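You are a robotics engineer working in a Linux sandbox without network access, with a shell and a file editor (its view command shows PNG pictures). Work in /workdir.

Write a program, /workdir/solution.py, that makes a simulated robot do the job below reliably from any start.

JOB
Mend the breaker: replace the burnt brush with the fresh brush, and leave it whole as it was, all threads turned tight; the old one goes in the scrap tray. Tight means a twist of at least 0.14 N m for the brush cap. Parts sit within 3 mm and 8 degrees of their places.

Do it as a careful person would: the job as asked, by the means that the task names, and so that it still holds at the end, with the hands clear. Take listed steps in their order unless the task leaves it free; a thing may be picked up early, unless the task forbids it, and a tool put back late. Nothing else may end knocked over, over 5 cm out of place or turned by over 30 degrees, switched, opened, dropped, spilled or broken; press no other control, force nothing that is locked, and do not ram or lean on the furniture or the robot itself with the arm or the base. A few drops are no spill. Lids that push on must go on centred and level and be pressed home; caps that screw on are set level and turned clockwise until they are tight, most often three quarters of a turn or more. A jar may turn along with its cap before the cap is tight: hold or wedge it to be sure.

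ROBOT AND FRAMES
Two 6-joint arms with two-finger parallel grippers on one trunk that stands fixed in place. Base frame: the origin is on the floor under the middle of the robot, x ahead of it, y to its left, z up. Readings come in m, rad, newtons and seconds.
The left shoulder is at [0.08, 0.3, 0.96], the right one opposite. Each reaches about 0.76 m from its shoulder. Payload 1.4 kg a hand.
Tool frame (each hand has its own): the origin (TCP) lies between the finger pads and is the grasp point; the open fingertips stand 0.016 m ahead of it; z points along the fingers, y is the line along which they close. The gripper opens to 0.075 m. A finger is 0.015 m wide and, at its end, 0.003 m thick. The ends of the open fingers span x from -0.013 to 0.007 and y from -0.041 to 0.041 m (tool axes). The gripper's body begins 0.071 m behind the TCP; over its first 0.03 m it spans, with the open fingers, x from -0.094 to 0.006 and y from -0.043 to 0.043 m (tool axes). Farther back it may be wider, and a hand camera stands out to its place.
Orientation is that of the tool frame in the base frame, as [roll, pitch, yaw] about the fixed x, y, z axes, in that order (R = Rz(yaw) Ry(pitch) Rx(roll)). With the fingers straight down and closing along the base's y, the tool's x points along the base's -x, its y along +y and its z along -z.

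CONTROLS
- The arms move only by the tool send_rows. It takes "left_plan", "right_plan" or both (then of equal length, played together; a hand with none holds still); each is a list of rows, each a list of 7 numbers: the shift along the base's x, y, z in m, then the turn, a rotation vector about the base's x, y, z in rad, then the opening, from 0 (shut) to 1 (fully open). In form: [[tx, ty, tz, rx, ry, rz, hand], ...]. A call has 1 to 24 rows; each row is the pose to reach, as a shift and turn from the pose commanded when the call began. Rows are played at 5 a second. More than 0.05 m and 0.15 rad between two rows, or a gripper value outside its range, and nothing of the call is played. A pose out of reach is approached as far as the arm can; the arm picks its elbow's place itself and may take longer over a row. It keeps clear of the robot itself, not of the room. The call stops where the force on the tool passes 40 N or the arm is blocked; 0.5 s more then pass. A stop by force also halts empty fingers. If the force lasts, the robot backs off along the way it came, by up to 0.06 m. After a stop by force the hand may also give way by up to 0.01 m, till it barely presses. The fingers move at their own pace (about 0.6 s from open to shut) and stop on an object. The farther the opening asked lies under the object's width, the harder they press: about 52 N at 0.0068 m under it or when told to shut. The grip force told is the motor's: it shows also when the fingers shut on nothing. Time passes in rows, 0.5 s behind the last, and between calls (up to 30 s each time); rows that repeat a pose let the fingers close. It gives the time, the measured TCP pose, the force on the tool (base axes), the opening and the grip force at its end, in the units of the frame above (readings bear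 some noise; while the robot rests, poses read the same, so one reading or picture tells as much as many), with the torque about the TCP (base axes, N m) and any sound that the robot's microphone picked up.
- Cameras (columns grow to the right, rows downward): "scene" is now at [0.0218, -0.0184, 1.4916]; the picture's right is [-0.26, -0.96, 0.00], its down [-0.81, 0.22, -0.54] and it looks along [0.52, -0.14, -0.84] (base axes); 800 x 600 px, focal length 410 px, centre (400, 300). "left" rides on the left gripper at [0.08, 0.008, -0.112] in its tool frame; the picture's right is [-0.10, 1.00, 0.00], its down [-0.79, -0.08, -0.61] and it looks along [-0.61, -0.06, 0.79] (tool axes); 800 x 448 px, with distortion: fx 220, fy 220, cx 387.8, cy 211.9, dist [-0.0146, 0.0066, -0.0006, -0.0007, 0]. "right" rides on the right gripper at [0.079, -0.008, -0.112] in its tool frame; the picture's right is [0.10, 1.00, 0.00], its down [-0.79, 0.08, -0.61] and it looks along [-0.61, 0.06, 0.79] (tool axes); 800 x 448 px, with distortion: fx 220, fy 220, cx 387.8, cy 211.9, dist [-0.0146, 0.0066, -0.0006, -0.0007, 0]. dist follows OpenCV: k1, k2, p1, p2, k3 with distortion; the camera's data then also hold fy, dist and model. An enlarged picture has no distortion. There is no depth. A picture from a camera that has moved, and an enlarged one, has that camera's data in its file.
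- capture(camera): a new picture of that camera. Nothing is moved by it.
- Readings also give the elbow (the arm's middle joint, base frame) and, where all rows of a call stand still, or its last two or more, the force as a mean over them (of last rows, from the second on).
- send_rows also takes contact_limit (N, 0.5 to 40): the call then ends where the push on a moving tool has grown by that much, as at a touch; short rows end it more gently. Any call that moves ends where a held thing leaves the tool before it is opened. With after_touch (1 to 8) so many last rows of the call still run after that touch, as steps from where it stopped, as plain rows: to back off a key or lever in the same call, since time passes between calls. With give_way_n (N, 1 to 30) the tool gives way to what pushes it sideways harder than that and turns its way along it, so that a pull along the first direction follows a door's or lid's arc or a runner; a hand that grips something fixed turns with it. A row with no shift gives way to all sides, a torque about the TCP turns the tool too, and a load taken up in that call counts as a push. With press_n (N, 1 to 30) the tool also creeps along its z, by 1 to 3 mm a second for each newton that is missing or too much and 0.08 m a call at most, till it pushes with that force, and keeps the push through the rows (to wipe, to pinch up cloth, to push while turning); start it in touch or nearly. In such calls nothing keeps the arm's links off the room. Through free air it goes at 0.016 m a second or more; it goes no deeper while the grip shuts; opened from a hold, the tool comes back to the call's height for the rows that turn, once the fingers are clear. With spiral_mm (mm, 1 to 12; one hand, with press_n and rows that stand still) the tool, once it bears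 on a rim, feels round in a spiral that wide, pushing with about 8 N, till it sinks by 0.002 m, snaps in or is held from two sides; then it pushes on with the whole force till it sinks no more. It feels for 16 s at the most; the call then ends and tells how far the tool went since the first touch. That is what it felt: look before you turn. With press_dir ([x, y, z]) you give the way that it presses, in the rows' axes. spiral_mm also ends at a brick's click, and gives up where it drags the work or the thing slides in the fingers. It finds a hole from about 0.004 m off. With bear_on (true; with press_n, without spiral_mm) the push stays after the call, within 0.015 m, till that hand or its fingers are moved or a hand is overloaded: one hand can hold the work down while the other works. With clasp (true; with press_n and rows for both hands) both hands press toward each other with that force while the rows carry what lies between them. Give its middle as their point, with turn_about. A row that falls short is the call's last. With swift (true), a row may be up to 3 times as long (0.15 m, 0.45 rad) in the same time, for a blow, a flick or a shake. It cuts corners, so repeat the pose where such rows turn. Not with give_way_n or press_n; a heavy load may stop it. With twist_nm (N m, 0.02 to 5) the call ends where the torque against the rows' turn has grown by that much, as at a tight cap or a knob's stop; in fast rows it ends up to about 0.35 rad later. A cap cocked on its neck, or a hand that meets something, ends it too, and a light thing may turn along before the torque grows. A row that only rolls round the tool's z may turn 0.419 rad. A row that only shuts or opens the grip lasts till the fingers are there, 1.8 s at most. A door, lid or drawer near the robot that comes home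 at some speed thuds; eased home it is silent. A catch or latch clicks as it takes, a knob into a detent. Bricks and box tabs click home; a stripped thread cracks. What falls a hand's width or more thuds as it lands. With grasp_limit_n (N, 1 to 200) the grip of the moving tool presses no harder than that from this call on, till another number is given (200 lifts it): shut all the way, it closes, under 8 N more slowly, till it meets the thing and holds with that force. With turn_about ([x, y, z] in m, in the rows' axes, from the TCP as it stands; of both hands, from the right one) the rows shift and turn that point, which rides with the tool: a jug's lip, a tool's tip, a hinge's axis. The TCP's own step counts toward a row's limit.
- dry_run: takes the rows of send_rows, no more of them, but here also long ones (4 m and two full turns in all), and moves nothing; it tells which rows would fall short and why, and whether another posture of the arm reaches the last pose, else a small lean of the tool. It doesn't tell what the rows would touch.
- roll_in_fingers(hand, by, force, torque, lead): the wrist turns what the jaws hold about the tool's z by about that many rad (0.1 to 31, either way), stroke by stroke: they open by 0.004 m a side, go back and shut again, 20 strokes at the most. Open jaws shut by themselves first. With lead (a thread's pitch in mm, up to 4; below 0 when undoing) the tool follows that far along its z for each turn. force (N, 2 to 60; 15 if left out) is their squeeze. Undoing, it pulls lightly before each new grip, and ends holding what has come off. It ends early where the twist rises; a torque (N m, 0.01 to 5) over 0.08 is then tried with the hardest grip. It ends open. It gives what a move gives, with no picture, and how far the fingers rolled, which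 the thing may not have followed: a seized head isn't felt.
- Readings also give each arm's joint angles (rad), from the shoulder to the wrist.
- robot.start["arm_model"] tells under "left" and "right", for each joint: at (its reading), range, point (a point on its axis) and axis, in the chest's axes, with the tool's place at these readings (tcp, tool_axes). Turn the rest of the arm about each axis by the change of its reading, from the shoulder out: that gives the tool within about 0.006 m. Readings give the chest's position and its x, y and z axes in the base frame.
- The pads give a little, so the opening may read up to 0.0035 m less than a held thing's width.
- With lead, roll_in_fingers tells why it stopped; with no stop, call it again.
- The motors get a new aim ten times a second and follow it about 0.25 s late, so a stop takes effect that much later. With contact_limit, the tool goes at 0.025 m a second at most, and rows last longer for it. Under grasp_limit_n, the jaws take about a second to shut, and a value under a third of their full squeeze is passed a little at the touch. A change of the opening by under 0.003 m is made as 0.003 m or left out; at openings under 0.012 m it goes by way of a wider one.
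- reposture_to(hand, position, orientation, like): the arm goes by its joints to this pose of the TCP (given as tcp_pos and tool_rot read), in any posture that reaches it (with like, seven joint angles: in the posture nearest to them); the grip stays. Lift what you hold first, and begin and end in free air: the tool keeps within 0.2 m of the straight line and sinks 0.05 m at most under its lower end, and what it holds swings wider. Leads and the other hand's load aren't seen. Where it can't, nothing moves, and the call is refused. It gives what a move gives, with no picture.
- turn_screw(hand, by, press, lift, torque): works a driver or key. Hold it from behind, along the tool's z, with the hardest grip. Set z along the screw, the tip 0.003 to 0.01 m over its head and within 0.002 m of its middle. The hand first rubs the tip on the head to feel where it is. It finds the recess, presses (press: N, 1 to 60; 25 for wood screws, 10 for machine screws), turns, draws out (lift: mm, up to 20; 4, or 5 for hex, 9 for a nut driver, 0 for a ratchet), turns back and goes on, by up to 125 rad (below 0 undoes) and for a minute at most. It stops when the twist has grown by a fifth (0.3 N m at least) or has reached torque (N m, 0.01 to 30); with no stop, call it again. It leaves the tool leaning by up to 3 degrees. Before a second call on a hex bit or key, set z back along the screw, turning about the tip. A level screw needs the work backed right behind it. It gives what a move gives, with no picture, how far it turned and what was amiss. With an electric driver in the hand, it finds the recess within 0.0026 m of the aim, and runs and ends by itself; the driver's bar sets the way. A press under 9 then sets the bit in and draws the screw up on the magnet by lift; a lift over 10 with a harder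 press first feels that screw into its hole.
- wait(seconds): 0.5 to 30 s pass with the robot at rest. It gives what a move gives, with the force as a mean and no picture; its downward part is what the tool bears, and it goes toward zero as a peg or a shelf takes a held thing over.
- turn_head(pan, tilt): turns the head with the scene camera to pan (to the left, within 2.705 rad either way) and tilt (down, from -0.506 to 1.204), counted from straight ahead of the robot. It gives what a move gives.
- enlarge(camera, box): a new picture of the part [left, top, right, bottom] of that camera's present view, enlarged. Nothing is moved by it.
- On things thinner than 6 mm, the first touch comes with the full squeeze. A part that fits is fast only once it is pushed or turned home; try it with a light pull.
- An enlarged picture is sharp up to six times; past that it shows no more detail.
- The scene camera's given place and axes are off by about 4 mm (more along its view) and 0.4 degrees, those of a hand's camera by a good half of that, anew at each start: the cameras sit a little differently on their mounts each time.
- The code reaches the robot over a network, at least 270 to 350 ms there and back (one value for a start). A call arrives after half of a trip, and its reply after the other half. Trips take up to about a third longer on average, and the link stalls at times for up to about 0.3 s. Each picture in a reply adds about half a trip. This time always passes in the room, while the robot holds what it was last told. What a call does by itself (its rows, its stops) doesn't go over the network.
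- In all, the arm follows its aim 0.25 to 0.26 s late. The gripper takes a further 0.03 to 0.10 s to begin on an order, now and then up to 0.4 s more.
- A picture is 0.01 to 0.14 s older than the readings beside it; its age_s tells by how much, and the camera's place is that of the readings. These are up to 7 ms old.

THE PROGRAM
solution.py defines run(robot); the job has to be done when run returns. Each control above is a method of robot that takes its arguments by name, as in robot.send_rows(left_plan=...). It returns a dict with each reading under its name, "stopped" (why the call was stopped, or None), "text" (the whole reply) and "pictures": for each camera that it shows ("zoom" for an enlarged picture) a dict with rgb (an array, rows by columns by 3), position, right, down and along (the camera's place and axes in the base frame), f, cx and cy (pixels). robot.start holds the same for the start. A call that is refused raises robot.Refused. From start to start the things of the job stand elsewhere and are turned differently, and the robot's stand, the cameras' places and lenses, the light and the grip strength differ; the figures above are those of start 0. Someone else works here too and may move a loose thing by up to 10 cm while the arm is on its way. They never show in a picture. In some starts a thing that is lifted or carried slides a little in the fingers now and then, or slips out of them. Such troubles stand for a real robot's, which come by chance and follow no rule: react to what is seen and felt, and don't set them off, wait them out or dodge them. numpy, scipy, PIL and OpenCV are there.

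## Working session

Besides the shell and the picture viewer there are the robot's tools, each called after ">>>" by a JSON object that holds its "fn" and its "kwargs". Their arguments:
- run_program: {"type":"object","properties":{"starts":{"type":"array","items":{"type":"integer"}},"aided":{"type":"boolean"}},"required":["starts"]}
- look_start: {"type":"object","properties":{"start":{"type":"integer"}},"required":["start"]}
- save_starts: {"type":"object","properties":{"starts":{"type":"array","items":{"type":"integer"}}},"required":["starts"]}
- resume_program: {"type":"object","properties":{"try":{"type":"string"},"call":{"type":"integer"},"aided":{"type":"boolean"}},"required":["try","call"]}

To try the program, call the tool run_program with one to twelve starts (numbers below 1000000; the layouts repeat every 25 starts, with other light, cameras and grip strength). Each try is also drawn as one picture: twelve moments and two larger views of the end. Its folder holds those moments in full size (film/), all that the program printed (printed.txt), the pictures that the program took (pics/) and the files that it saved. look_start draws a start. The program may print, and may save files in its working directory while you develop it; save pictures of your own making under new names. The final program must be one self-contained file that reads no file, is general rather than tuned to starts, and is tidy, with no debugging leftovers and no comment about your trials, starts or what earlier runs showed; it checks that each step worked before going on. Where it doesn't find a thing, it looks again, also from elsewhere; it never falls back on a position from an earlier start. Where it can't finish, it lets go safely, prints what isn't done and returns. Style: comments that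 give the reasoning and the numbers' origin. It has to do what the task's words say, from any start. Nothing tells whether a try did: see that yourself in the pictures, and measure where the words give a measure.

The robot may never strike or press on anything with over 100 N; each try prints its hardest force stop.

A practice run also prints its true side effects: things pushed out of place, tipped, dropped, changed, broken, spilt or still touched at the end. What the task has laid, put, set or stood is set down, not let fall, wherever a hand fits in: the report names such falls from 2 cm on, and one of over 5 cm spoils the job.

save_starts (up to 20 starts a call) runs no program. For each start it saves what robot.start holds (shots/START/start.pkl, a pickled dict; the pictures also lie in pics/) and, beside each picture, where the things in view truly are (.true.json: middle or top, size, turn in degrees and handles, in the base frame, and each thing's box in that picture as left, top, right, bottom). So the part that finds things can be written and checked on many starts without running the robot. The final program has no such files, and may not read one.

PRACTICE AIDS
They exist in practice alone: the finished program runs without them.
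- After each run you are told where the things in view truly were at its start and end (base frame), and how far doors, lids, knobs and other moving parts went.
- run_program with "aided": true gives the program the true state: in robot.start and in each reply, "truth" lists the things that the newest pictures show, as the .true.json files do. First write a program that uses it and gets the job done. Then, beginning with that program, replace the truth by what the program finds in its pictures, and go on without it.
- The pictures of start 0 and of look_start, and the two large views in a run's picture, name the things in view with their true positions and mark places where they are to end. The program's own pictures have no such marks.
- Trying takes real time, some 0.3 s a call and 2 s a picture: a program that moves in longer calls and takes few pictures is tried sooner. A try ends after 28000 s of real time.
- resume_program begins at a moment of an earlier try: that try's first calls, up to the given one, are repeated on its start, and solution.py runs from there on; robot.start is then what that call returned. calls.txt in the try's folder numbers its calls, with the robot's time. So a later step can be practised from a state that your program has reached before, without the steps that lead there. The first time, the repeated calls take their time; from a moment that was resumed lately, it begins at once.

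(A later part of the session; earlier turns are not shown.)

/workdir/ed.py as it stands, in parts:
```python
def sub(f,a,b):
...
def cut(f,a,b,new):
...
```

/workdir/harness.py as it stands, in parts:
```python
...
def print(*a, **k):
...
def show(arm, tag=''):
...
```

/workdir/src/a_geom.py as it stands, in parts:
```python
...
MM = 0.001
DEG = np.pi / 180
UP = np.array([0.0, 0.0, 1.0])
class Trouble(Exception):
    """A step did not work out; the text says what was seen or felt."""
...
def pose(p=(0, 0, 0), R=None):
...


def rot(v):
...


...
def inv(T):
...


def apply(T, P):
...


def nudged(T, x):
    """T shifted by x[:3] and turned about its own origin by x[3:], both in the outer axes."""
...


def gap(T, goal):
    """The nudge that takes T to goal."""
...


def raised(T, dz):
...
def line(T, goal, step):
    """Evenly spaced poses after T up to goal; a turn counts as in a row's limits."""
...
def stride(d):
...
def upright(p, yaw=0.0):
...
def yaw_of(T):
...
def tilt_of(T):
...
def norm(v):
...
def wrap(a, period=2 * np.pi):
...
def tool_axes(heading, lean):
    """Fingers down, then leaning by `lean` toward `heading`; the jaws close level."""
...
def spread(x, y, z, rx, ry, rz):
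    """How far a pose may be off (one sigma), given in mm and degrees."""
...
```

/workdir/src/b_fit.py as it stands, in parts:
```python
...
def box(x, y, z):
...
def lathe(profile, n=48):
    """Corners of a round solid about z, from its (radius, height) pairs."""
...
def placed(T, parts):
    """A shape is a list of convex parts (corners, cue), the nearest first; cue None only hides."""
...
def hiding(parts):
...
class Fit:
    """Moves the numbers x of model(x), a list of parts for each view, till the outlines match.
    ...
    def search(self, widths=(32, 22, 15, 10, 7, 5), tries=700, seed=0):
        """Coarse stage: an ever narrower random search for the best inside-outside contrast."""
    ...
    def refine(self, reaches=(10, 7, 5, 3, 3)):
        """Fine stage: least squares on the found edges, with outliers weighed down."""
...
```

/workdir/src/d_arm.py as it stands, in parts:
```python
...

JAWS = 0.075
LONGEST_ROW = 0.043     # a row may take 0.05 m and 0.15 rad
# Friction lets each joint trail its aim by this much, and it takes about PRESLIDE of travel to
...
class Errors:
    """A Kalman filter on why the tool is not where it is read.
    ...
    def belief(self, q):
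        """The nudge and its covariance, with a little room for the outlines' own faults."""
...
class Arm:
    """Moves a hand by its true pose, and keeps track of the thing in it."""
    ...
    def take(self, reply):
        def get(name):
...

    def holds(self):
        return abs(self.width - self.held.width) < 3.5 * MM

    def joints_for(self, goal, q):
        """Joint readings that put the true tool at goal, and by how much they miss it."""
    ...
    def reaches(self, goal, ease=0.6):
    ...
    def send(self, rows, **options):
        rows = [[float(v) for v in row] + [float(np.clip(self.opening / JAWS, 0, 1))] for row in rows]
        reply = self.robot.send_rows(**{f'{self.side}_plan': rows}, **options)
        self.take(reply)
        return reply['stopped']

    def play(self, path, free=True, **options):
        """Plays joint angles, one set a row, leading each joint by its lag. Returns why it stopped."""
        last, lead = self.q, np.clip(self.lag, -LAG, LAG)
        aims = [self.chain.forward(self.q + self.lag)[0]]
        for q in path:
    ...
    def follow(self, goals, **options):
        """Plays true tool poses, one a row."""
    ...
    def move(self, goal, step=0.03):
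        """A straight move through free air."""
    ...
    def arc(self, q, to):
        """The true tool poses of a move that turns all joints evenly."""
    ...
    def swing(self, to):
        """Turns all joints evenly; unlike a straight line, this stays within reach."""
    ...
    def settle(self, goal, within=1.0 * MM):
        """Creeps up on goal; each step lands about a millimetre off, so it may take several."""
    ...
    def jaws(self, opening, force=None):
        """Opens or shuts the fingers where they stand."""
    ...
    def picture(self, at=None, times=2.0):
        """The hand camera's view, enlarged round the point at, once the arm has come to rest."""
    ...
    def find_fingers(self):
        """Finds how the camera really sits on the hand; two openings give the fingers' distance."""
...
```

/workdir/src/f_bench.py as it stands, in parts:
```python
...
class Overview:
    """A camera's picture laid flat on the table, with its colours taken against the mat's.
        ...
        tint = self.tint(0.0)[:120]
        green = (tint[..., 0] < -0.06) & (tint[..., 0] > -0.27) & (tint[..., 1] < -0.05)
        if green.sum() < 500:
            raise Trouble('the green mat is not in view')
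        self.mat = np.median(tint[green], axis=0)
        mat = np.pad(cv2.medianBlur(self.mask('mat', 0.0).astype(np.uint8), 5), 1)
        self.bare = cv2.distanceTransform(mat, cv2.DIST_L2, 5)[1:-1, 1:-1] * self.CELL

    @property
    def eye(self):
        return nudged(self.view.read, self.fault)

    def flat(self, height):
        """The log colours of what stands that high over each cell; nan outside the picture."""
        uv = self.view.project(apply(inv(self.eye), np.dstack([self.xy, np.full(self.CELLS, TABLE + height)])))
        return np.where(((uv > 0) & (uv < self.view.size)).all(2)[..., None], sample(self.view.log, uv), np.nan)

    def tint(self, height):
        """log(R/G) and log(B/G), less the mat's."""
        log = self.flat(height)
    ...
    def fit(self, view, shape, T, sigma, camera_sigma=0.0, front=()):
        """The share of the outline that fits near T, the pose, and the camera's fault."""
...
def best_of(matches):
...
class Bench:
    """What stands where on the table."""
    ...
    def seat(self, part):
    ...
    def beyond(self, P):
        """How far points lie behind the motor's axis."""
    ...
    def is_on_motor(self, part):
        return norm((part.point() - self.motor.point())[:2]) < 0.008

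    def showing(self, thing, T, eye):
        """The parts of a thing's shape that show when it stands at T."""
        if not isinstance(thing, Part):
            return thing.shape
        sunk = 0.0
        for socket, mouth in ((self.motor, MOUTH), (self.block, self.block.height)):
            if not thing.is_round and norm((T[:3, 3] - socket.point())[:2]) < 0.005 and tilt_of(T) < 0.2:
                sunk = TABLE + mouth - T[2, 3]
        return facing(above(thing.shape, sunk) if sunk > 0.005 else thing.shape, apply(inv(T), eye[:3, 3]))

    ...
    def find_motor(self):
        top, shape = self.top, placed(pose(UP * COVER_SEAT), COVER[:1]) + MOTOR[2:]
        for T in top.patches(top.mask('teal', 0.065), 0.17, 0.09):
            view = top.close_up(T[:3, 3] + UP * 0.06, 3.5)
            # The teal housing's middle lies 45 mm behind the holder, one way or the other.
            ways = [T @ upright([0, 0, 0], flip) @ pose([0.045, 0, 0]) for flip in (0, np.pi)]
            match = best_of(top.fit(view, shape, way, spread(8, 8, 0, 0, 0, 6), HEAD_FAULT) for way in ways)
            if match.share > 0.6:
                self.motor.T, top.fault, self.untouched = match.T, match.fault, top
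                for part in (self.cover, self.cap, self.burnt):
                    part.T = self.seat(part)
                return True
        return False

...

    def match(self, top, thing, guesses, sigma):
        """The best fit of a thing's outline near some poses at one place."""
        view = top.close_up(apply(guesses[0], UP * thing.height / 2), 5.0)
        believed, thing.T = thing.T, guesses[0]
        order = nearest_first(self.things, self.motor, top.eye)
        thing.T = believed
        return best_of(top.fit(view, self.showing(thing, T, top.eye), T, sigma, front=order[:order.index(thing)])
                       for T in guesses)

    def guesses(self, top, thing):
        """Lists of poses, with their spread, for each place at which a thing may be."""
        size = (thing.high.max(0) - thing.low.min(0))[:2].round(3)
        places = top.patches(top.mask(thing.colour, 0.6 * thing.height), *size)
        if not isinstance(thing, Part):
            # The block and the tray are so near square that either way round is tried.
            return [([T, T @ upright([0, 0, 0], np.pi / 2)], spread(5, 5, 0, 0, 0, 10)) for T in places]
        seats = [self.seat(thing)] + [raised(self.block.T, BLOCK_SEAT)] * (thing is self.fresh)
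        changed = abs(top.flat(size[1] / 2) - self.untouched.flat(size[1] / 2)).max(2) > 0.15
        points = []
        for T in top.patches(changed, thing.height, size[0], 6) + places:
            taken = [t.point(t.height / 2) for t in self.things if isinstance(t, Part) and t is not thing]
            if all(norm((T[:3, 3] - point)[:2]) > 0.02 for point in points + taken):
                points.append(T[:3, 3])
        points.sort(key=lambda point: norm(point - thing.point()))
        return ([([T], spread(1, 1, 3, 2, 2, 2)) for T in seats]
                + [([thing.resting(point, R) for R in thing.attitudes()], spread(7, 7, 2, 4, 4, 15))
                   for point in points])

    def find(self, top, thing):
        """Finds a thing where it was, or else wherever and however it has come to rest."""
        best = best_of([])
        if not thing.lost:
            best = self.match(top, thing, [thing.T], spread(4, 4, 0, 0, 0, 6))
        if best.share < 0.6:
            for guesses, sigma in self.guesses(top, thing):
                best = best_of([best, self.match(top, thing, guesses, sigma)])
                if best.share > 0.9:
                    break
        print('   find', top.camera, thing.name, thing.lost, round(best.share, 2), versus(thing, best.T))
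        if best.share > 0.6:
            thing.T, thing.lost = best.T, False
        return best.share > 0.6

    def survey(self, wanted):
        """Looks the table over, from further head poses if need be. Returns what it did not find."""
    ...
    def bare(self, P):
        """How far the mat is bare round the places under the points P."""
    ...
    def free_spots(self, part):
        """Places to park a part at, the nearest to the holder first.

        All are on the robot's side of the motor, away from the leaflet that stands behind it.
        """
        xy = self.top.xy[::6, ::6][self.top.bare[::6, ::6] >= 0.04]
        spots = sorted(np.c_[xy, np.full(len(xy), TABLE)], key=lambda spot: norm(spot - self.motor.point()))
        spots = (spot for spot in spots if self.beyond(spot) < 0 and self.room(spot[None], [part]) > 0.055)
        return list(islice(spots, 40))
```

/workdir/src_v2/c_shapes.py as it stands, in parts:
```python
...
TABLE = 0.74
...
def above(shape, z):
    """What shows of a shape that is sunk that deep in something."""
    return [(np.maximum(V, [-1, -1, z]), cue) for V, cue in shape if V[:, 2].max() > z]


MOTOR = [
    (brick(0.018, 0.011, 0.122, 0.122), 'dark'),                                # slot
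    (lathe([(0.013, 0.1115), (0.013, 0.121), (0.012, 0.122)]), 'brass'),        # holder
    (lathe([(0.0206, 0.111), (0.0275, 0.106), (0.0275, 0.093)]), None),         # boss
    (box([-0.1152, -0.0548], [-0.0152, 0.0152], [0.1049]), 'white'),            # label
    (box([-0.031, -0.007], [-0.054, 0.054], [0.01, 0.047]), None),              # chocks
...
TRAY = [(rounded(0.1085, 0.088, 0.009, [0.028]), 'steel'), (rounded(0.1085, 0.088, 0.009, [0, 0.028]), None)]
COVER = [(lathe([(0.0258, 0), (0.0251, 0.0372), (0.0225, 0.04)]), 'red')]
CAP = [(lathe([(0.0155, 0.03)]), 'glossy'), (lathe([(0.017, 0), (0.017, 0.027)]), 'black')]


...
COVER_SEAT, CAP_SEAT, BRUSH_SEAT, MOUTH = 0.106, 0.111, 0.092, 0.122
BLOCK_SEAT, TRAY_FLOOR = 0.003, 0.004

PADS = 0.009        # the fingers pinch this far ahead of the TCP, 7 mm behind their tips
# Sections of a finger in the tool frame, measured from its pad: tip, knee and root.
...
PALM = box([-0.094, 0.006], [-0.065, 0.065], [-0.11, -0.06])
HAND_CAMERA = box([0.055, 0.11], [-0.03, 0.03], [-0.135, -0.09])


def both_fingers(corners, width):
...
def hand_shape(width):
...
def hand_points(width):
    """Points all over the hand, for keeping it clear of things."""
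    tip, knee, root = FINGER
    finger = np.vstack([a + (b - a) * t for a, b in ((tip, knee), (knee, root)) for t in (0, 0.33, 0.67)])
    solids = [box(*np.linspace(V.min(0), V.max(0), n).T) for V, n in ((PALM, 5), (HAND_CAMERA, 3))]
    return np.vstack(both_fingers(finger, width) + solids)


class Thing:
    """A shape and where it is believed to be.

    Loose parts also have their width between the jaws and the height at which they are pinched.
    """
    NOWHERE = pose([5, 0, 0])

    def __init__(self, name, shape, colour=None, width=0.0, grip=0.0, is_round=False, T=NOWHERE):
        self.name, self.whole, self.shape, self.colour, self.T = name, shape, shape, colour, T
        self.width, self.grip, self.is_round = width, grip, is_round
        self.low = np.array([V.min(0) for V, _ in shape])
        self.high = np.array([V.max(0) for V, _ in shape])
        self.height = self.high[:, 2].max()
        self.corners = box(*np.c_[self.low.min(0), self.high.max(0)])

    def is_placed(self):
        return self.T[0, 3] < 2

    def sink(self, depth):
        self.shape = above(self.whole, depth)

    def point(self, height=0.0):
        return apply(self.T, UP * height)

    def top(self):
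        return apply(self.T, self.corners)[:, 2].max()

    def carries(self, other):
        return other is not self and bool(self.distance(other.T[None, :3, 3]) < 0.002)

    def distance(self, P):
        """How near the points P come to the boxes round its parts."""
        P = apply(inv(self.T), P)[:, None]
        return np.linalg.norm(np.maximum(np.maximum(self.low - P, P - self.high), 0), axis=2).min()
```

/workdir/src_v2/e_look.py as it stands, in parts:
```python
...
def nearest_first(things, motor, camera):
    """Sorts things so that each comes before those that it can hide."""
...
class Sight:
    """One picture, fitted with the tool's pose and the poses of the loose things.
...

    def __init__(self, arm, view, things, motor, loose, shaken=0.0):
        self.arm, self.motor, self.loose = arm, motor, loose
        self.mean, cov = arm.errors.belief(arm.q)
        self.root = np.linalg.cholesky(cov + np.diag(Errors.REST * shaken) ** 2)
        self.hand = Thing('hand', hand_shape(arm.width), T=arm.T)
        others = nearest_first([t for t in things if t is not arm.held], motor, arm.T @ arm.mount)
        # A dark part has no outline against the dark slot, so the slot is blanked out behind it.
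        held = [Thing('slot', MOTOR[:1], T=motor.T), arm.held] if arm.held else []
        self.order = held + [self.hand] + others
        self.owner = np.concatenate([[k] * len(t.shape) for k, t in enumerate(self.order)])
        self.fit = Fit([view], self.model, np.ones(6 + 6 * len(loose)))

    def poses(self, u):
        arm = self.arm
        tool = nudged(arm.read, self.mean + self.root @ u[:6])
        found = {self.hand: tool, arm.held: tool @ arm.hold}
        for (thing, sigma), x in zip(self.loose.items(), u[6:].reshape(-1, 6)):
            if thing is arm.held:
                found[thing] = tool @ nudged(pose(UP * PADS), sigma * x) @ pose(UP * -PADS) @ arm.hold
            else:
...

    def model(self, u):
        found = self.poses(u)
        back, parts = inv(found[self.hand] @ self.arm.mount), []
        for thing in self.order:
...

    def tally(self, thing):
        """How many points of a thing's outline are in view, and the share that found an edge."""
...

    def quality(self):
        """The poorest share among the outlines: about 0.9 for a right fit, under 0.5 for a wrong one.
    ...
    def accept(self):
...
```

```bash
cd /workdir && python - <<'EOF'
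from ed import sub,cut
# ---- shapes
sub('src/c_shapes.py','''    return [(np.maximum(V, [-1, -1, z]), cue) for V, cue in shape if V[:, 2].max() > z]
''','''    return [(np.maximum(V, [-1, -1, z]), cue) for V, cue in shape if V[:, 2].max() > z]


def facing(shape, eye):
    """Parts that are stacked along z, in the order in which they hide each other from the point eye."""
    return sorted(shape, key=lambda part: abs(np.clip(eye[2], part[0][:, 2].min(), part[0][:, 2].max()) - eye[2]))
''')
sub('src/c_shapes.py',"""COVER = [(lathe([(0.0258, 0), (0.0251, 0.0372), (0.0225, 0.04)]), 'red')]
CAP = [(lathe([(0.0155, 0.03)]), 'glossy'), (lathe([(0.017, 0), (0.017, 0.027)]), 'black')]
""","""# The last part of these two is the bore, which shows when they have fallen over.
COVER = [(lathe([(0.0258, 0), (0.0251, 0.0372), (0.0225, 0.04)]), 'red'), (lathe([(0.0225, -1e-4)]), 'glossy')]
CAP = [(lathe([(0.0155, 0.03)]), 'glossy'), (lathe([(0.017, 0), (0.017, 0.027)]), 'black'),
       (lathe([(0.0135, -1e-4)]), 'glossy')]
""")
sub('src/c_shapes.py',"""HAND_CAMERA = box([0.055, 0.11], [-0.03, 0.03], [-0.135, -0.09])
""","""HAND_CAMERA = box([0.055, 0.11], [-0.03, 0.03], [-0.135, -0.09])
WRIST = box([-0.04, 0.04], [-0.04, 0.04], [-0.22, -0.14])
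""")
sub('src/c_shapes.py',"((PALM, 5), (HAND_CAMERA, 3))]","((PALM, 5), (HAND_CAMERA, 3), (WRIST, 3))]")
cut('src/c_shapes.py','class Thing:',None,'''class Thing:
    """A shape, its colour from afar and where it is believed to be; lost, if that is in doubt."""

    def __init__(self, name, shape, colour=None, T=pose([5, 0, 0])):
        self.name, self.shape, self.colour, self.T, self.lost = name, shape, colour, T, True
        self.low = np.array([V.min(0) for V, _ in shape])
        self.high = np.array([V.max(0) for V, _ in shape])
        self.height = self.high[:, 2].max()
        self.corners = box(*np.c_[self.low.min(0), self.high.max(0)])

    def point(self, height=0.0):
        return apply(self.T, UP * height)

    def top(self):
        return apply(self.T, self.corners)[:, 2].max()

    def distance(self, P):
        """How near the points P come to the boxes round its parts."""
        P = apply(inv(self.T), np.atleast_2d(P))[:, None]
        return np.linalg.norm(np.maximum(np.maximum(self.low - P, P - self.high), 0), axis=2).min()


class Part(Thing):
    """A thing to handle: how high it sits on the motor and is pinched, and its widths in the jaws."""

    def __init__(self, name, shape, colour, seat, grip, widths):
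        super().__init__(name, shape, colour)
        self.seat, self.grip, self.widths, self.is_round = seat, grip, widths, len(widths) == 1
        # A brush gives the pads little to hold, so it gets the full squeeze.
        self.squeeze = 40 if self.is_round else 200
        self.gape = min(JAWS, widths[0] + 0.02)

    def fills(self, opening):
        return any(abs(opening - width) < 3.5 * MM for width in self.widths)

    def attitudes(self):
        """The ways in which it can come to rest: standing, lying or on its head."""
        eighths = [rot(UP * 45 * DEG * k) for k in range(8)]
        on_side = rot([np.pi / 2, 0, 0])
        if self.is_round:
            return [rot(UP * yaw_of(self.T)), on_side @ on_side] + [R @ on_side for R in eighths]
        return eighths[:4] + [R @ on_side @ face for R in eighths for face in eighths[:3:2]]

    def resting(self, point, R):
        """Its pose when it touches the table, turned by R, with its middle over the point."""
        lowest = min((V @ R[2]).min() for V, _ in self.shape)
        return pose([*(point - R[:, 2] * self.height / 2)[:2], TABLE - lowest], R)


def stands(T):
    return tilt_of(T) < 20 * DEG


''')
sub('src/c_shapes.py',"PADS = 0.009 ","JAWS = 0.075\nPADS = 0.009 ")
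sub('src/d_arm.py',"JAWS = 0.075\n","")
# ---- arm
sub('src/d_arm.py','''    def holds(self):
        return abs(self.width - self.held.width) < 3.5 * MM
''','''    @property
    def eye(self):
        return self.T @ self.mount
''')
sub('src/d_arm.py','''        self.take(reply)
        return reply['stopped']
''','''        self.take(reply)
        if self.held and not self.held.fills(self.width):
            part, self.held, self.lag = self.held, None, np.zeros(6)
            part.lost = True
            raise Trouble(f'the {part.name} has slipped out of the fingers')
        return reply['stopped']
''')
# ---- sight
cut('src/e_look.py','    def __init__(self, arm, view, things','    def poses(','''    def __init__(self, arm, view, bench, loose, shaken=0.0):
        self.arm, self.motor, self.loose = arm, bench.motor, loose
        self.mean, cov = arm.errors.belief(arm.q)
        self.root = np.linalg.cholesky(cov + np.diag(Errors.REST * shaken) ** 2)
        self.hand = Thing('hand', hand_shape(arm.width), T=arm.T)
        others = nearest_first([t for t in bench.things if t is not arm.held], self.motor, arm.eye)
        # A dark part has no outline against the dark slot, so the slot is blanked out behind it.
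        held = [Thing('slot', MOTOR[:1], T=self.motor.T), arm.held] if arm.held else []
        self.order = held + [self.hand] + others
        shapes = [bench.showing(t, t.T, arm.eye) for t in self.order]
        self.shapes = [s if t is self.motor or t in loose else hiding(s) for t, s in zip(self.order, shapes)]
        self.owner = np.repeat(np.arange(len(shapes)), [len(s) for s in shapes])
        self.fit = Fit([view], self.model, np.ones(6 + 6 * len(loose)))

''')
cut('src/e_look.py','        back, parts = inv(found','    def tally','''        back = inv(found[self.hand] @ self.arm.mount)
        return [sum((placed(back @ found.get(t, t.T), s) for t, s in zip(self.order, self.shapes)), [])]

''')
# ---- bench
sub('src/f_bench.py','''    def match(self, top, thing, guesses, sigma):
        """The best fit of a thing's outline near some poses at one place."""
''','''    def doubt(self, T, shift, turn):
        """How far a thing may be off T: a fallen part may lean on something, one on the motor be cocked."""
        if not stands(T):
            return spread(shift, shift, 3, 4, 4, turn)
        if T[2, 3] > TABLE + 0.05:
            return spread(1, 1, 3, 3, 3, 2)
        return spread(shift, shift, 0, 0, 0, turn)

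    def match(self, top, thing, guesses, shift, turn):
        """The best fit of a thing's outline near some poses at one place."""
''')
sub('src/f_bench.py','''        thing.T = believed
        return best_of(top.fit(view, self.showing(thing, T, top.eye), T, sigma, front=order[:order.index(thing)])
                       for T in guesses)
''','''        thing.T, front = believed, order[:order.index(thing)]
        return best_of(top.fit(view, self.showing(thing, T, top.eye), T, self.doubt(T, shift, turn), front=front)
                       for T in guesses)
''')
sub('src/f_bench.py','"""Lists of poses, with their spread, for each place at which a thing may be."""','"""For each place at which a thing may be, a list of poses."""')
sub('src/f_bench.py',"return [([T, T @ upright([0, 0, 0], np.pi / 2)], spread(5, 5, 0, 0, 0, 10)) for T in places]","return [[T, T @ upright([0, 0, 0], np.pi / 2)] for T in places]")
cut('src/f_bench.py',"        return ([([T], spread(1, 1, 3","    def find(self","""        return [[T] for T in seats] + [[thing.resting(point, R) for R in thing.attitudes()] for point in points]

""")
sub('src/f_bench.py',"[thing.T], spread(4, 4, 0, 0, 0, 6))","[thing.T], 4, 5)")
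sub('src/f_bench.py',"""            for guesses, sigma in self.guesses(top, thing):
                best = best_of([best, self.match(top, thing, guesses, sigma)])""","""            for guesses in self.guesses(top, thing):
                best = best_of([best, self.match(top, thing, guesses, 6, 12)])""")
sub('src/f_bench.py',"""                    part.T = self.seat(part)
""","""                    part.T, part.lost = self.seat(part), False
""")
sub('src/f_bench.py',"self.room(spot[None], [part])","self.room(spot, [part])")
sub('src/f_bench.py',"        return norm((part.point() - self.motor.point())[:2]) < 0.008\n","        return not part.lost and norm((part.point() - self.motor.point())[:2]) < 0.008\n")
EOF
cat > src/g_hands.py <<'EOF'
# ---------------------------------------------------------------- planning and single moves

LEANS = np.arange(10, 46, 5) * DEG      # leaning outward buys the reach that these arms lack
TURNS = np.array(sorted(range(-110, 111, 10), key=abs)) * DEG
HOVER = 0.05                            # lifts each part clear of the one that it sits on
CLUTTER = 0.034                         # free moves pass over the red parts tray, wherever it stands
CLEAR = 0.014                           # room kept round the hand in free moves
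NEAR, FAR = (16, 11, 8, 5), (32, 22, 15, 10, 7, 5)      # search widths in pixels
ON_TABLE = spread(5, 5, 0.4, 0.3, 0.3, 5)
FALLEN = spread(5, 5, 2, 3, 3, 5)
ON_MOTOR = spread(0.5, 0.5, 1, 0.3, 0.3, 3)
IN_HAND = spread(1.2, 0.5, 1.2, 0.7, 4, 1)      # between the jaws a part can slide and swing


class NoPlan(Trouble):
    """Neither arm has the reach and room for something."""


def upright_lean(hold):
    """The tool's lean at which a part that is held like this stands upright."""
    return np.arctan2(-hold[0, 2], -hold[2, 2])


class Hands:
    """Looks, grips, carries and sets down, with one arm at a time."""

    def __init__(self, robot):
        self.bench = Bench(robot)
        self.arms = [Arm(robot, side) for side in ('left', 'right')]
        self.arm = self.arms[0]         # the working arm

    @property
    def load(self):
        return self.arm.held

    # -- looking

    def look(self, loose=None, at=None):
        """Corrects the working arm's pose and the loose things' by a picture; False if none fits."""
        arm, bench = self.arm, self.bench
        if at is None:
            at = apply(arm.T, UP * 0.02)
            toward = bench.motor.point(0.06) - at
            at = at + toward * min(0.5, 0.05 / norm(toward))
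        for _ in range(2):
            view, sights = arm.picture(at), []
            # Each attempt allows for more: the arm being off, then the things.
            for widths, shaken, wider in (((), 0, 1), (NEAR, 0, 1), (FAR, 4, 1), (FAR, 1, 3)):
                doubts = {thing: sigma * wider for thing, sigma in (loose or {}).items()}
                sights.append(Sight(arm, view, bench, doubts, shaken))
                sights[-1].fit.search(widths).refine()
                if sights[-1].quality() > 0.78:
                    break
            best = sights[int(np.argmax([s.quality() - 0.03 * k for k, s in enumerate(sights)]))]
            if best.quality() > 0.6:
                best.accept()
                return True
        return False

    def see(self, thing):
        """Finds a thing near where it is believed to be."""
        bench, on_motor = self.bench, self.bench.is_on_motor(thing)
        doubt = ON_MOTOR if on_motor else ON_TABLE if stands(thing.T) else FALLEN
        with_block = [bench.block] * int(bench.block.distance(thing.point()) < MM)
        if not self.look({thing: doubt, **dict.fromkeys(with_block, ON_TABLE)}):
            thing.lost = not on_motor
            raise Trouble(f'the {thing.name} is not seen where it should be')

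    def see_held(self):
        if not self.look({self.load: IN_HAND}):
            raise Trouble(f'the {self.load.name} is not seen in the hand')

    def lookout(self, turn, forward, side=0.0):
        """Goes high over the motor, with the hand turned that far from broadside."""
        arm, bench = self.arm, self.bench
        heading = bench.broadside - arm.sign * turn
        point = bench.motor.point(0.21) + rot(UP * heading) @ [forward, side, 0]
        goals = [pose(point, tool_axes(heading, lean)) for lean in LEANS]
        self.travel(next(filter(arm.reaches, goals), goals[-1]))

    def get_bearings(self):
        """An arm's first looks at the motor: its readings are still degrees off."""
        arm, bench = self.arm, self.bench
        fingers_found = False
        for turn, side in ((15, 0.0), (35, 0.03), (-5, -0.03), (15, 0.06)):
            self.lookout(turn * DEG, -0.06, side)
            fingers_found = fingers_found or arm.find_fingers()
            view = arm.picture()
            for seed in range(3):
                sight = Sight(arm, view, bench, {})
                sight.fit.search(NEAR + (4,), seed=seed).refine()
                if fingers_found and sight.quality() > 0.62:
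                    sight.accept()
                    if self.look(at=bench.motor.point(0.1)):
                        arm.knows_itself = True
                        return
        raise Trouble(f'the {arm.side} camera does not make out the motor')

    def look_round(self):
        """Looks where all loose things are now, since someone else works here too.

        What the head does not find, the hands' cameras seek from both ends of the motor.
        """
        bench = self.bench
        for arm in sorted(self.arms, key=lambda arm: arm is self.arm):
            self.rest(arm)
        if not bench.untouched:
            bench.survey([])
        settled = [bench.motor, self.load] + [bench.block] * (not bench.block.lost)
        settled += [bench.burnt] * bench.is_scrapped()
        missing = bench.survey([t for t in bench.things if t not in settled and not bench.is_on_motor(t)])
        for arm in self.arms:
            if any(thing.lost for thing in missing) and not self.load:
                self.use(arm)
                self.lookout(60 * DEG, -0.12)
                self.look(at=bench.motor.point(0.1))
                top = Overview(arm.robot, arm.side, gap(arm.read @ arm.given_mount, arm.eye))
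                missing = [thing for thing in missing if not bench.find(top, thing)]

    # -- planning

    def grip_pose(self, part, T, heading, lean):
        # A brush that lies is pinched near its upper side, or the fingertips would meet the table.
        over = 0.0 if part.is_round or stands(T) else 0.006
        return pose(apply(T, UP * part.grip) + UP * over, tool_axes(heading, lean)) @ pose(UP * -PADS)

    def works(self, arm, part, T, G, ease):
        """Whether the arm reaches the grip G on the part at T, with room for the hand."""
        bench, hand = self.bench, hand_points(part.gape)
        points, is_body = apply(G, hand), hand[:, 2] < -0.05
        # The fingers may come as near as they must to what the part sits in or on.
        seats = [t for t in bench.things if t.distance(apply(T, UP * part.grip * (not stands(T)))) < 0.007]
        # Low down and far behind the motor stand things of unknown shape, so the mat must show there.
        unknown = is_body & (points[:, 2] < TABLE + CLUTTER) | (bench.beyond(points) > 0.125)
        return (min(points[is_body, 2].min() - TABLE, bench.bare(points[unknown])) > CLEAR * ease
                and min(bench.room(points, seats + [part]), bench.room(points[is_body], [part])) > CLEAR * ease
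                and arm.reaches(raised(G, 0.03), ease) and arm.reaches(G) and arm.reaches(raised(G, HOVER + 0.01)))

    def grips(self, arm, part, T, lean, ease, any_way=False):
        """The grips that work on the part at T; on a standing one, the nearest to broadside first."""
        broadside = self.bench.broadside
        if abs(T[2, 2]) < 0.7:
            along = np.arctan2(T[1, 2], T[0, 2])
            ways = [(along + np.pi, lean), (along, -lean), (along, lean)]
        elif part.is_round or any_way:
            ways = [(broadside + turn, lean) for turn in TURNS]
        else:
            ways = [(wrap(yaw_of(T) + np.pi / 2 - broadside, np.pi) + broadside, lean)]
        poses = (self.grip_pose(part, T, *way) for way in ways)
        return (G for G in poses if self.works(arm, part, T, G, ease))

    def grip(self, part, T=None, any_way=False):
        """A wish for plan: a grip on the part where it is, or at T."""
        T = part.T if T is None else T
        return lambda arm, lean, ease: next(self.grips(arm, part, T, lean, ease, any_way), None)

    def parking(self, part, tilt=0.0):
        """A wish for plan: a grip on the part, and the grip and its pose at a free place, at that tilt."""
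        bench, hand, spots = self.bench, hand_points(part.gape), self.bench.free_spots(part)

        def wish(arm, lean, ease):
            for first in [arm.T] if self.load else islice(self.grips(arm, part, part.T, lean, ease), 2):
                hold = inv(first) @ part.T
                then = upright_lean(hold) - np.sign(upright_lean(hold)) * tilt
                ways = [tool_axes(bench.broadside + turn, then) @ hold[:3, :3] for turn in TURNS]
                # A lying part is stood up most easily when its top points toward the robot.
                ways.sort(key=lambda R: round(R[0, 2]))
                for spot, R in product(spots if abs(then) < 60 * DEG else [], ways):
                    T = part.resting(spot, R)
                    G = T @ inv(hold)
                    points = apply(G, hand)
                    if (bench.bare(points[points[:, 2] < TABLE + 0.045]) > 0.008 * ease
                            and self.works(arm, part, T, G, ease)):
                        return first, G, T
        return wish

    def plan(self, task, *wishes):
        """Takes the arm and the least lean at which all wishes are met, and returns their answers.

        A part keeps its lean from grip to release. A change of arms counts as ten degrees.
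        """
        if self.load:
            pairs = [(self.arm, upright_lean(self.arm.hold))]
        else:
            pairs = sorted(((arm, lean) for lean in LEANS for arm in self.arms),
                           key=lambda pair: pair[1] + 10.1 * DEG * (pair[0] is not self.arm))
        for ease, (arm, lean) in product((1.0, 0.6, 0.3), pairs):
            answers = list(takewhile(lambda a: a is not None, (wish(arm, lean, ease) for wish in wishes)))
            if len(answers) == len(wishes):
                print('plan', task, arm.side, round(lean / DEG), ease)
                is_sure = arm.knows_itself      # till then its reach may be misjudged by 2 cm
                self.use(arm)
                return answers if is_sure else self.plan(task, *wishes)
        raise NoPlan(f'no arm has the reach and room to {task}')

    def fetch(self, part, wish, taking=None):
        """Gets a part into a hand that can then meet the wish, and returns the wish's answer.

        A part that has fallen over, or stands awkwardly, is first set down better elsewhere.
        """
        task = f'move the {part.name}'
        for _ in range(5):
            if part.lost:
                raise Trouble(f'the {part.name} is not in view')
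            with suppress(NoPlan):
                if self.load:
                    return self.plan(task, wish)[0]
                if stands(part.T):
                    answer, G = self.plan(task, wish, taking or self.grip(part))
                    self.pick(part, G)
                    return answer
            self.put_aside(part)
            self.look_round()
        raise NoPlan(f'no arm has the reach and room to {task}')

    # -- moving

    def rest(self, arm):
        """Draws a hand up and aside, out of the other's way and the head camera's view."""
        self.arm = arm
        goal = pose([0.32, arm.sign * 0.43, 0.99], tool_axes(arm.sign * 10 * DEG, 15 * DEG))
        if stride(gap(arm.T, goal)) > 0.02:
            self.travel(goal)

    def use(self, arm):
        if arm is not self.arm:
            self.rest(self.arm)
            self.arm = arm
        if not arm.knows_itself:
            self.get_bearings()

    def travel(self, goal):
        """Goes to goal by the lowest way that keeps the hand and its load clear: up, across, down."""
        arm = self.arm
        points = hand_points(arm.width)
        if arm.held:
            points = np.r_[points, apply(arm.hold, arm.held.corners)]
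        ignored = [t for t in self.bench.things if t is arm.held or isinstance(t, Part) and t.lost]

        def room(T):
            P = apply(T, points)
            return min(self.bench.room(P, ignored), P[:, 2].min() - TABLE - CLUTTER)

        def column(T, q):
            for lift in np.arange(0, 0.17, 0.02):
                q, miss = arm.joints_for(raised(T, lift), q)
                if miss > 2 * MM or lift and arm.ease(q) < 0.2:
                    return
                yield lift, q

        starts = list(column(arm.T, arm.q)) or [(0.0, arm.q)]
        ways = sorted(product(starts, column(goal, arm.chain.home)), key=lambda way: way[0][0] + way[1][0])
        best, enough = (-np.inf, 0, None), min(CLEAR, room(goal) - 0.002)
        for (lift, start), (_, end) in ways:
            least = min(map(room, arm.arc(start, end)))
            if least > best[0]:
                best = least, lift, end
            if least > enough:
                break
        least, lift, end = best
        if least < 0.004:
            raise Trouble(f'no free way for the {arm.side} arm')
        if lift:
            arm.move(raised(arm.T, lift))
        arm.swing(end)
        if norm(gap(arm.T, goal)[:3]) > 0.008:
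            arm.move(goal)

    # -- gripping and letting go

    def close_in(self, part, G):
        """Brings the open jaws round a part, looking on the way down."""
        arm, before = self.arm, part.T
        arm.opening = part.gape
        self.travel(raised(G, HOVER))
        for height, within in ((part.top() - part.point(part.grip)[2] + 0.014, 3 * MM), (0.0, 1.5 * MM)):
            self.see(part)
            shift = part.point(part.grip) - apply(before, UP * part.grip)
            turn = gap(before, part.T)[5] * (not (part.is_round and stands(before)))
            arm.settle(raised(nudged(G, np.r_[shift, UP * turn]), height), within)

    def pinch(self, part, force):
        self.arm.jaws(0.0, force)
        if not part.fills(self.arm.width):
            raise Trouble(f'the {part.name} is not between the jaws, which stand at {self.arm.width / MM:.0f} mm')

    def pick(self, part, G):
        """Grips a part and draws it straight up out of its place."""
        arm = self.arm
        self.close_in(part, G)
        self.pinch(part, part.squeeze)
        start, hold = arm.T, inv(arm.T) @ part.T
        # The jaws have pulled it to their middle.
        arm.held, arm.hold = part, pose([0, -apply(hold, UP * part.grip)[1], 0]) @ hold
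        arm.follow(line(start, raised(start, 0.036), 0.004), free=False)
        if arm.T[2, 3] < start[2, 3] + 0.02:
            arm.follow([start], free=False)
            self.let_go(part)
            raise Trouble(f'the {part.name} does not come away')

    def let_go(self, part):
        self.arm.held = None
        self.arm.jaws(part.gape)

    def over(self, G, T):
        """The tool pose nearest to G that puts the held part at T, or at a pose that looks the same."""
        spin = yaw_of(inv(T) @ G @ self.arm.hold)
        if not self.load.is_round:
            spin -= wrap(spin, np.pi)
        return T @ upright([0, 0, 0], spin) @ inv(self.arm.hold)

    def lower(self, G, T, height):
        """Lowers the held part to that height over T or to a touch; returns the height reached.

        Friction alone can read as a touch, so it goes on for as long as that gains anything.
        """
        arm, last = self.arm, np.inf
        while last - arm.held.point()[2] > 1.5 * MM:
            last = arm.held.point()[2]
            if not arm.follow(line(arm.T, raised(self.over(G, T), height), 0.004), free=False, contact_limit=6):
                break
        return arm.held.point()[2] - T[2, 3]

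    def centre(self, G, T, height, within):
        """Brings the held part's foot over T; each step lands a millimetre or so off, by chance."""
        arm = self.arm
        for _ in range(8):
            arm.move(raised(self.over(G, T), height))
            if norm((arm.held.point() - T[:3, 3])[:2]) < within:
                break

    def fit_on(self, G, clear, rim, within):
        """Lowers the held part into or onto its seat, till it rests that near to it and centred.

        Above the height clear it may move freely; at the height rim the tight fit begins.
        """
        arm, part, T = self.arm, self.load, self.bench.seat(self.load)
        # A little toward the shoulder its foot shows against the bright housing.
        beside = pose(0.022 * T[:3, 0] * np.sign(T[:3, 0] @ (arm.chain.points[0] - T[:3, 3])))
        for _ in range(6):
            self.travel(beside @ raised(self.over(G, T), HOVER))
            self.see_held()
            arm.move(raised(self.over(G, T), HOVER - 0.005))
            self.centre(G, T, clear + 0.005, 1.5 * MM)
            if clear > rim:
                self.lower(G, T, rim + 0.005)
            self.see_held()
            self.centre(G, T, rim + 0.004, 1.0 * MM)
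            height = self.lower(G, T, -0.002)
            print('   lowered', 1000 * (part.point() - T[:3, 3]), arm.force)
            if height < within and norm((part.point() - T[:3, 3])[:2]) < 2 * MM:
                return
            arm.follow(line(arm.T, raised(self.over(G, T), HOVER), 0.005), free=False)
        raise Trouble(f'the {part.name} does not go into its place')

    def set_down(self, G, T):
        """Sets the held part down at T from above, feeling its way."""
        arm, part = self.arm, self.load
        self.see_held()
        arm.move(raised(self.over(G, T), HOVER - 0.005))
        if self.lower(G, T, -0.005) > 0.005:
            arm.follow(line(arm.T, raised(self.over(G, T), HOVER), 0.01), free=False)
            raise Trouble(f'the {part.name} meets something on the way down')
        self.let_go(part)
        # Let go at a slant, it rocks to rest in a way that has to be looked at.
        part.T = pose([*part.point()[:2], T[2, 3]], T[:3, :3])
        part.lost = tilt_of(T) > 5 * DEG
        arm.move(raised(arm.T, HOVER))

    def put_aside(self, part):
        """Sets a part down at a free place, as nearly upright as one grip allows.

        Near the table the hand can tip a part by about 90 degrees; a round one rights itself
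        from a slant. One that stands on its head takes two goes.
        """
        slant = 15 * DEG * part.is_round
        for tilt in sorted({0.0, slant, np.pi / 2, np.pi / 2 + slant}):
            with suppress(NoPlan):
                (first, G, T), = self.plan(f'set the {part.name} down', self.parking(part, tilt))
                if not self.load:
                    self.pick(part, first)
                self.travel(raised(self.over(G, T), HOVER))
                return self.set_down(G, T)
        raise NoPlan(f'no arm has the reach and room to move the {part.name}')

    def back_off(self):
        """After a mishap: takes the strain off, opens an empty hand and lifts it clear."""
        arm = self.arm
        arm.play([arm.q], free=False)
        if not arm.held:
            arm.jaws(min(JAWS, max(arm.opening, arm.width + 0.016)))
        lifts = takewhile(lambda T: arm.reaches(T, 0.1), line(arm.T, raised(arm.T, HOVER), 0.008))
        arm.follow(list(lifts))


EOF
cat > src/h_job.py <<'EOF'
# ---------------------------------------------------------------- the job

CAP_RISE, PITCH = 0.005, 0.0017     # the cap rises that far over its three turns of thread


class Job(Hands):
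    """Each step goes by where the parts are, so that it can be taken up again after a mishap."""

    def is_fitted(self, part):
        return part is not self.load and self.bench.is_on_motor(part)

    # -- turning the cap

    def sweep(self, arm, lean, ease):
        """A wish for plan: the lean and the headings, up to 120 degrees, for turning the cap."""
        cap, T = self.bench.cap, self.bench.seat(self.bench.cap)
        best, run = [], []
        for heading in self.bench.broadside + DEG * np.arange(-80, 81, 10):
            works = self.works(arm, cap, T, self.grip_pose(cap, T, heading, lean), ease)
            run = run + [heading] if works else []
            best = max(best, run, key=len)
        best = best[max(len(best) - 13, 0) // 2:][:13]
        return (lean, best[0], best[-1]) if len(best) > 9 * ease else None

    @property
    def rise(self):
        return np.clip(self.bench.cap.point()[2] - TABLE - CAP_SEAT, 0, CAP_RISE)

    def turn(self, lean, start, end, lift=0.0, step=6 * DEG):
        """Tool poses that turn the cap about its own axis."""
        cap = self.bench.cap
        headings = np.linspace(start, end, int(np.ceil(abs(end - start) / step - 1e-6)) + 1)
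        return [self.grip_pose(cap, raised(self.bench.seat(cap), self.rise + lift), h, lean) for h in headings]

    def follow_thread(self, angle):
        cap = self.bench.cap
        cap.T = raised(self.bench.seat(cap), self.rise + PITCH * angle / (2 * np.pi))

    def regrip(self, lean, start, end, force, looking):
        """Lets the cap go at one heading and takes it again at another."""
        arm, cap = self.arm, self.bench.cap
        self.let_go(cap)
        if looking:
            self.look({cap: ON_MOTOR})
        arm.follow(self.turn(lean, start, end, step=7 * DEG))
        if looking:
            self.look({cap: ON_MOTOR})
        G = self.turn(lean, end, end)[0]
        if norm(gap(arm.T, G)[:3]) > 2.5 * MM:
            arm.settle(G, 2.5 * MM)
        self.pinch(cap, force)

    def is_tight(self, lean, now, middle):
        """Turns on by 30 degrees, twice, till the fingers slip on the cap.

        A running cap reads under 0.1 N m, the wrist's friction of 0.05 included; so a reading of
        0.24 is well over the 0.14 asked for. A light squeeze slips before the thread can strip.
        """
        arm, force, proofs = self.arm, 20, 0
        while proofs < 2 and force < 40:
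            self.regrip(lean, now, middle + 15 * DEG, force, looking=True)
            now = middle - 15 * DEG
            poses = self.turn(lean, middle + 15 * DEG, now, -0.003, 2 * DEG)
            arm.follow(poses[1:] + poses[-1:] * 3, free=False)
            print('twist', force, round(arm.torque[2], 2))
            if arm.torque[2] < 0.14:
                break
            proofs, force = (proofs + 1, force) if arm.torque[2] > 0.24 else (proofs, force + 4)
        return proofs == 2

    # -- the steps

    def take_the_cover_off(self):
        cover = self.bench.cover
        if self.load or self.is_fitted(cover):
            self.put_aside(cover)

    def unscrew_the_cap(self):
        cap = self.bench.cap
        if self.is_fitted(cap):
            (lean, first, last), _ = self.plan('unscrew the cap', self.sweep, self.parking(cap))
            arm, start = self.arm, (first + last) / 2
            self.close_in(cap, self.turn(lean, start, start)[0])
            self.pinch(cap, cap.squeeze)
            for stroke in range(int(30 / (last - first))):
                hold = inv(arm.T) @ cap.T
                self.follow_thread(last - start)
                poses = self.turn(lean, start, last)
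                arm.follow(poses[1:], free=False)
                # A light pull, about 7 N, tells whether the thread still holds.
                arm.follow(line(poses[-1], raised(poses[-1], 0.014), 0.004), free=False)
                if (arm.T @ hold)[2, 3] > TABLE + CAP_SEAT + CAP_RISE + 0.005:
                    arm.held, arm.hold = cap, hold
                    arm.move(raised(poses[-1], 0.035), 0.008)
                    break
                arm.follow(poses[-1:], free=False)
                self.regrip(lean, last, first, cap.squeeze, looking=stroke % 4 == 0)
                start = first
            else:
                raise Trouble('the cap does not come off')
        if self.load:
            self.put_aside(cap)

    def scrap_the_burnt_brush(self):
        burnt, tray = self.bench.burnt, self.bench.tray
        if not self.load and self.bench.is_scrapped():
            return
        if tray.lost:
            raise Trouble('the scrap tray is not in view')
        G = self.fetch(burnt, self.grip(burnt, raised(tray.T, TRAY_FLOOR), any_way=True))
        yaw = yaw_of(G @ self.arm.hold)
        self.travel(raised(self.over(G, upright(tray.point(TRAY_FLOOR), yaw)), HOVER))
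        self.see(tray)
        self.set_down(G, upright(tray.point(TRAY_FLOOR), yaw))

    def fit_the_fresh_brush(self):
        fresh, depth = self.bench.fresh, MOUTH - BRUSH_SEAT
        T = self.bench.seat(fresh)
        self.fit_on(self.fetch(fresh, self.grip(fresh, T)), depth, depth, 0.005)
        self.let_go(fresh)
        fresh.T = T
        self.arm.move(raised(self.arm.T, 0.03))
        self.see(fresh)
        if fresh.point()[2] > T[2, 3] + 0.002:
            raise Trouble('the fresh brush is not down in its slot')

    def screw_the_cap_on(self):
        cap, T = self.bench.cap, self.bench.seat(self.bench.cap)
        if self.is_fitted(cap):
            (lean, last, first), = self.plan('screw the cap on', self.sweep)
            self.close_in(cap, self.turn(lean, (first + last) / 2, first)[0])
        else:
            lean, last, first = self.fetch(cap, self.sweep)
            self.fit_on(self.grip_pose(cap, T, (first + last) / 2, lean), 0.026, MOUTH - CAP_SEAT, CAP_RISE + 0.003)
            self.let_go(cap)
            cap.T = raised(T, CAP_RISE)
        arm = self.arm
        now = middle = (first + last) / 2
        for stroke in range(int(30 / (first - last))):
            self.regrip(lean, now, first, 20, looking=stroke % 4 == 0)
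            # Aiming 3 mm low keeps a push of about 2 N on the thread.
            stopped = arm.follow(self.turn(lean, first, last, -0.003)[1:], free=False, twist_nm=0.2)
            now = first + gap(self.grip_pose(cap, T, first, lean), arm.T)[5]
            self.follow_thread(now - first)
            show(arm, f'stroke {stroke}')
            if stopped or arm.torque[2] > 0.2:
                if self.is_tight(lean, now, middle):
                    break
                now = middle - 15 * DEG
        else:
            raise Trouble('the cap does not come tight')
        arm.play([arm.q], free=False)
        self.let_go(cap)
        arm.move(raised(arm.T, 0.035))
        self.see(cap)
        if self.rise > 0.0015:
            self.unscrew_the_cap()
            raise Trouble('the cap came tight before it was down')

    def press_the_cover_on(self):
        cover, T = self.bench.cover, self.bench.seat(self.bench.cover)

        def as_it_was(arm, lean, ease):
            """A grip that works on the motor too gives the cover its old turn back."""
            return next((G for G in self.grips(arm, cover, cover.T, lean, ease)
                         if ease < 0.5 or self.works(arm, cover, T, T @ inv(cover.T) @ G, ease)), None)

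        G = self.fetch(cover, self.grip(cover, T), as_it_was)
        arm = self.arm
        if self.works(arm, cover, T, T @ inv(arm.hold), 0.3):
            G = T @ inv(arm.hold)
        arm.snapped = False
        self.fit_on(G, 0.036, CAP_SEAT - COVER_SEAT, 0.007)
        # The soft arm pushes with about 0.4 N for each millimetre that its aim lies below it.
        home, depth = self.over(G, T), 0.0
        while not arm.snapped and depth < 0.075:
            depth += 0.008
            arm.follow(line(raised(home, 0.008 - depth), raised(home, -depth), 0.002), free=False)
            print('press', depth, 1000 * (cover.point() - T[:3, 3]), arm.force)
        arm.follow(line(raised(home, -depth), home, 0.01), free=False)
        if not arm.snapped:
            raise Trouble('the cover does not snap home')
        self.let_go(cover)
        cover.T = T
        arm.move(raised(arm.T, HOVER))
        self.see(cover)

    # -- the whole

    def attempt(self, step):
        """Does a step, taking it up again after a mishap. Returns the last trouble if it fails."""
        trouble = None
        for _ in range(5):
            try:
                if trouble:
                    self.back_off()
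                self.look_round()
                return step()
            except (Trouble, self.bench.robot.Refused) as error:
                trouble = error
                print(f'{step_name(step)}: {trouble}')
        return trouble

    def clear_off(self):
        """Leaves the hands empty and away from the work."""
        if self.load:
            self.put_aside(self.load)
            self.rest(self.arm)

    def mend(self):
        """Returns the steps that are not done."""
        steps = [self.take_the_cover_off, self.unscrew_the_cap, self.scrap_the_burnt_brush,
                 self.fit_the_fresh_brush, self.screw_the_cap_on, self.press_the_cover_on]
        undone = []
        for k, step in enumerate(steps):
            if self.attempt(step):
                undone.append(step)
                self.attempt(self.clear_off)
                # Once the burnt brush is out of the slot, the breaker can be mended without scrapping it.
                if step != self.scrap_the_burnt_brush or self.load or self.is_fitted(self.bench.burnt):
                    return undone + steps[k + 1:]
        self.attempt(self.clear_off)
        return undone


def step_name(step):
    return step.__name__.replace('_', ' ')


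EOF
cat > src/z_run.py <<'EOF'
def run(robot):
    undone = Job(robot).mend()
    if undone:
        print('Not done:', ', '.join(map(step_name, undone)))
    else:
        print('Done: fresh brush in, cap tight, cover home, burnt brush in the scrap tray.')
EOF
python - <<'EOF'
from ed import sub,cut
sub('src/f_bench.py','''    def showing(self''','''    def is_scrapped(self):
        return not self.burnt.lost and self.tray.distance(self.burnt.point(0.02)) < MM

    def showing(self''')
EOF
```

```text
(no output)
```

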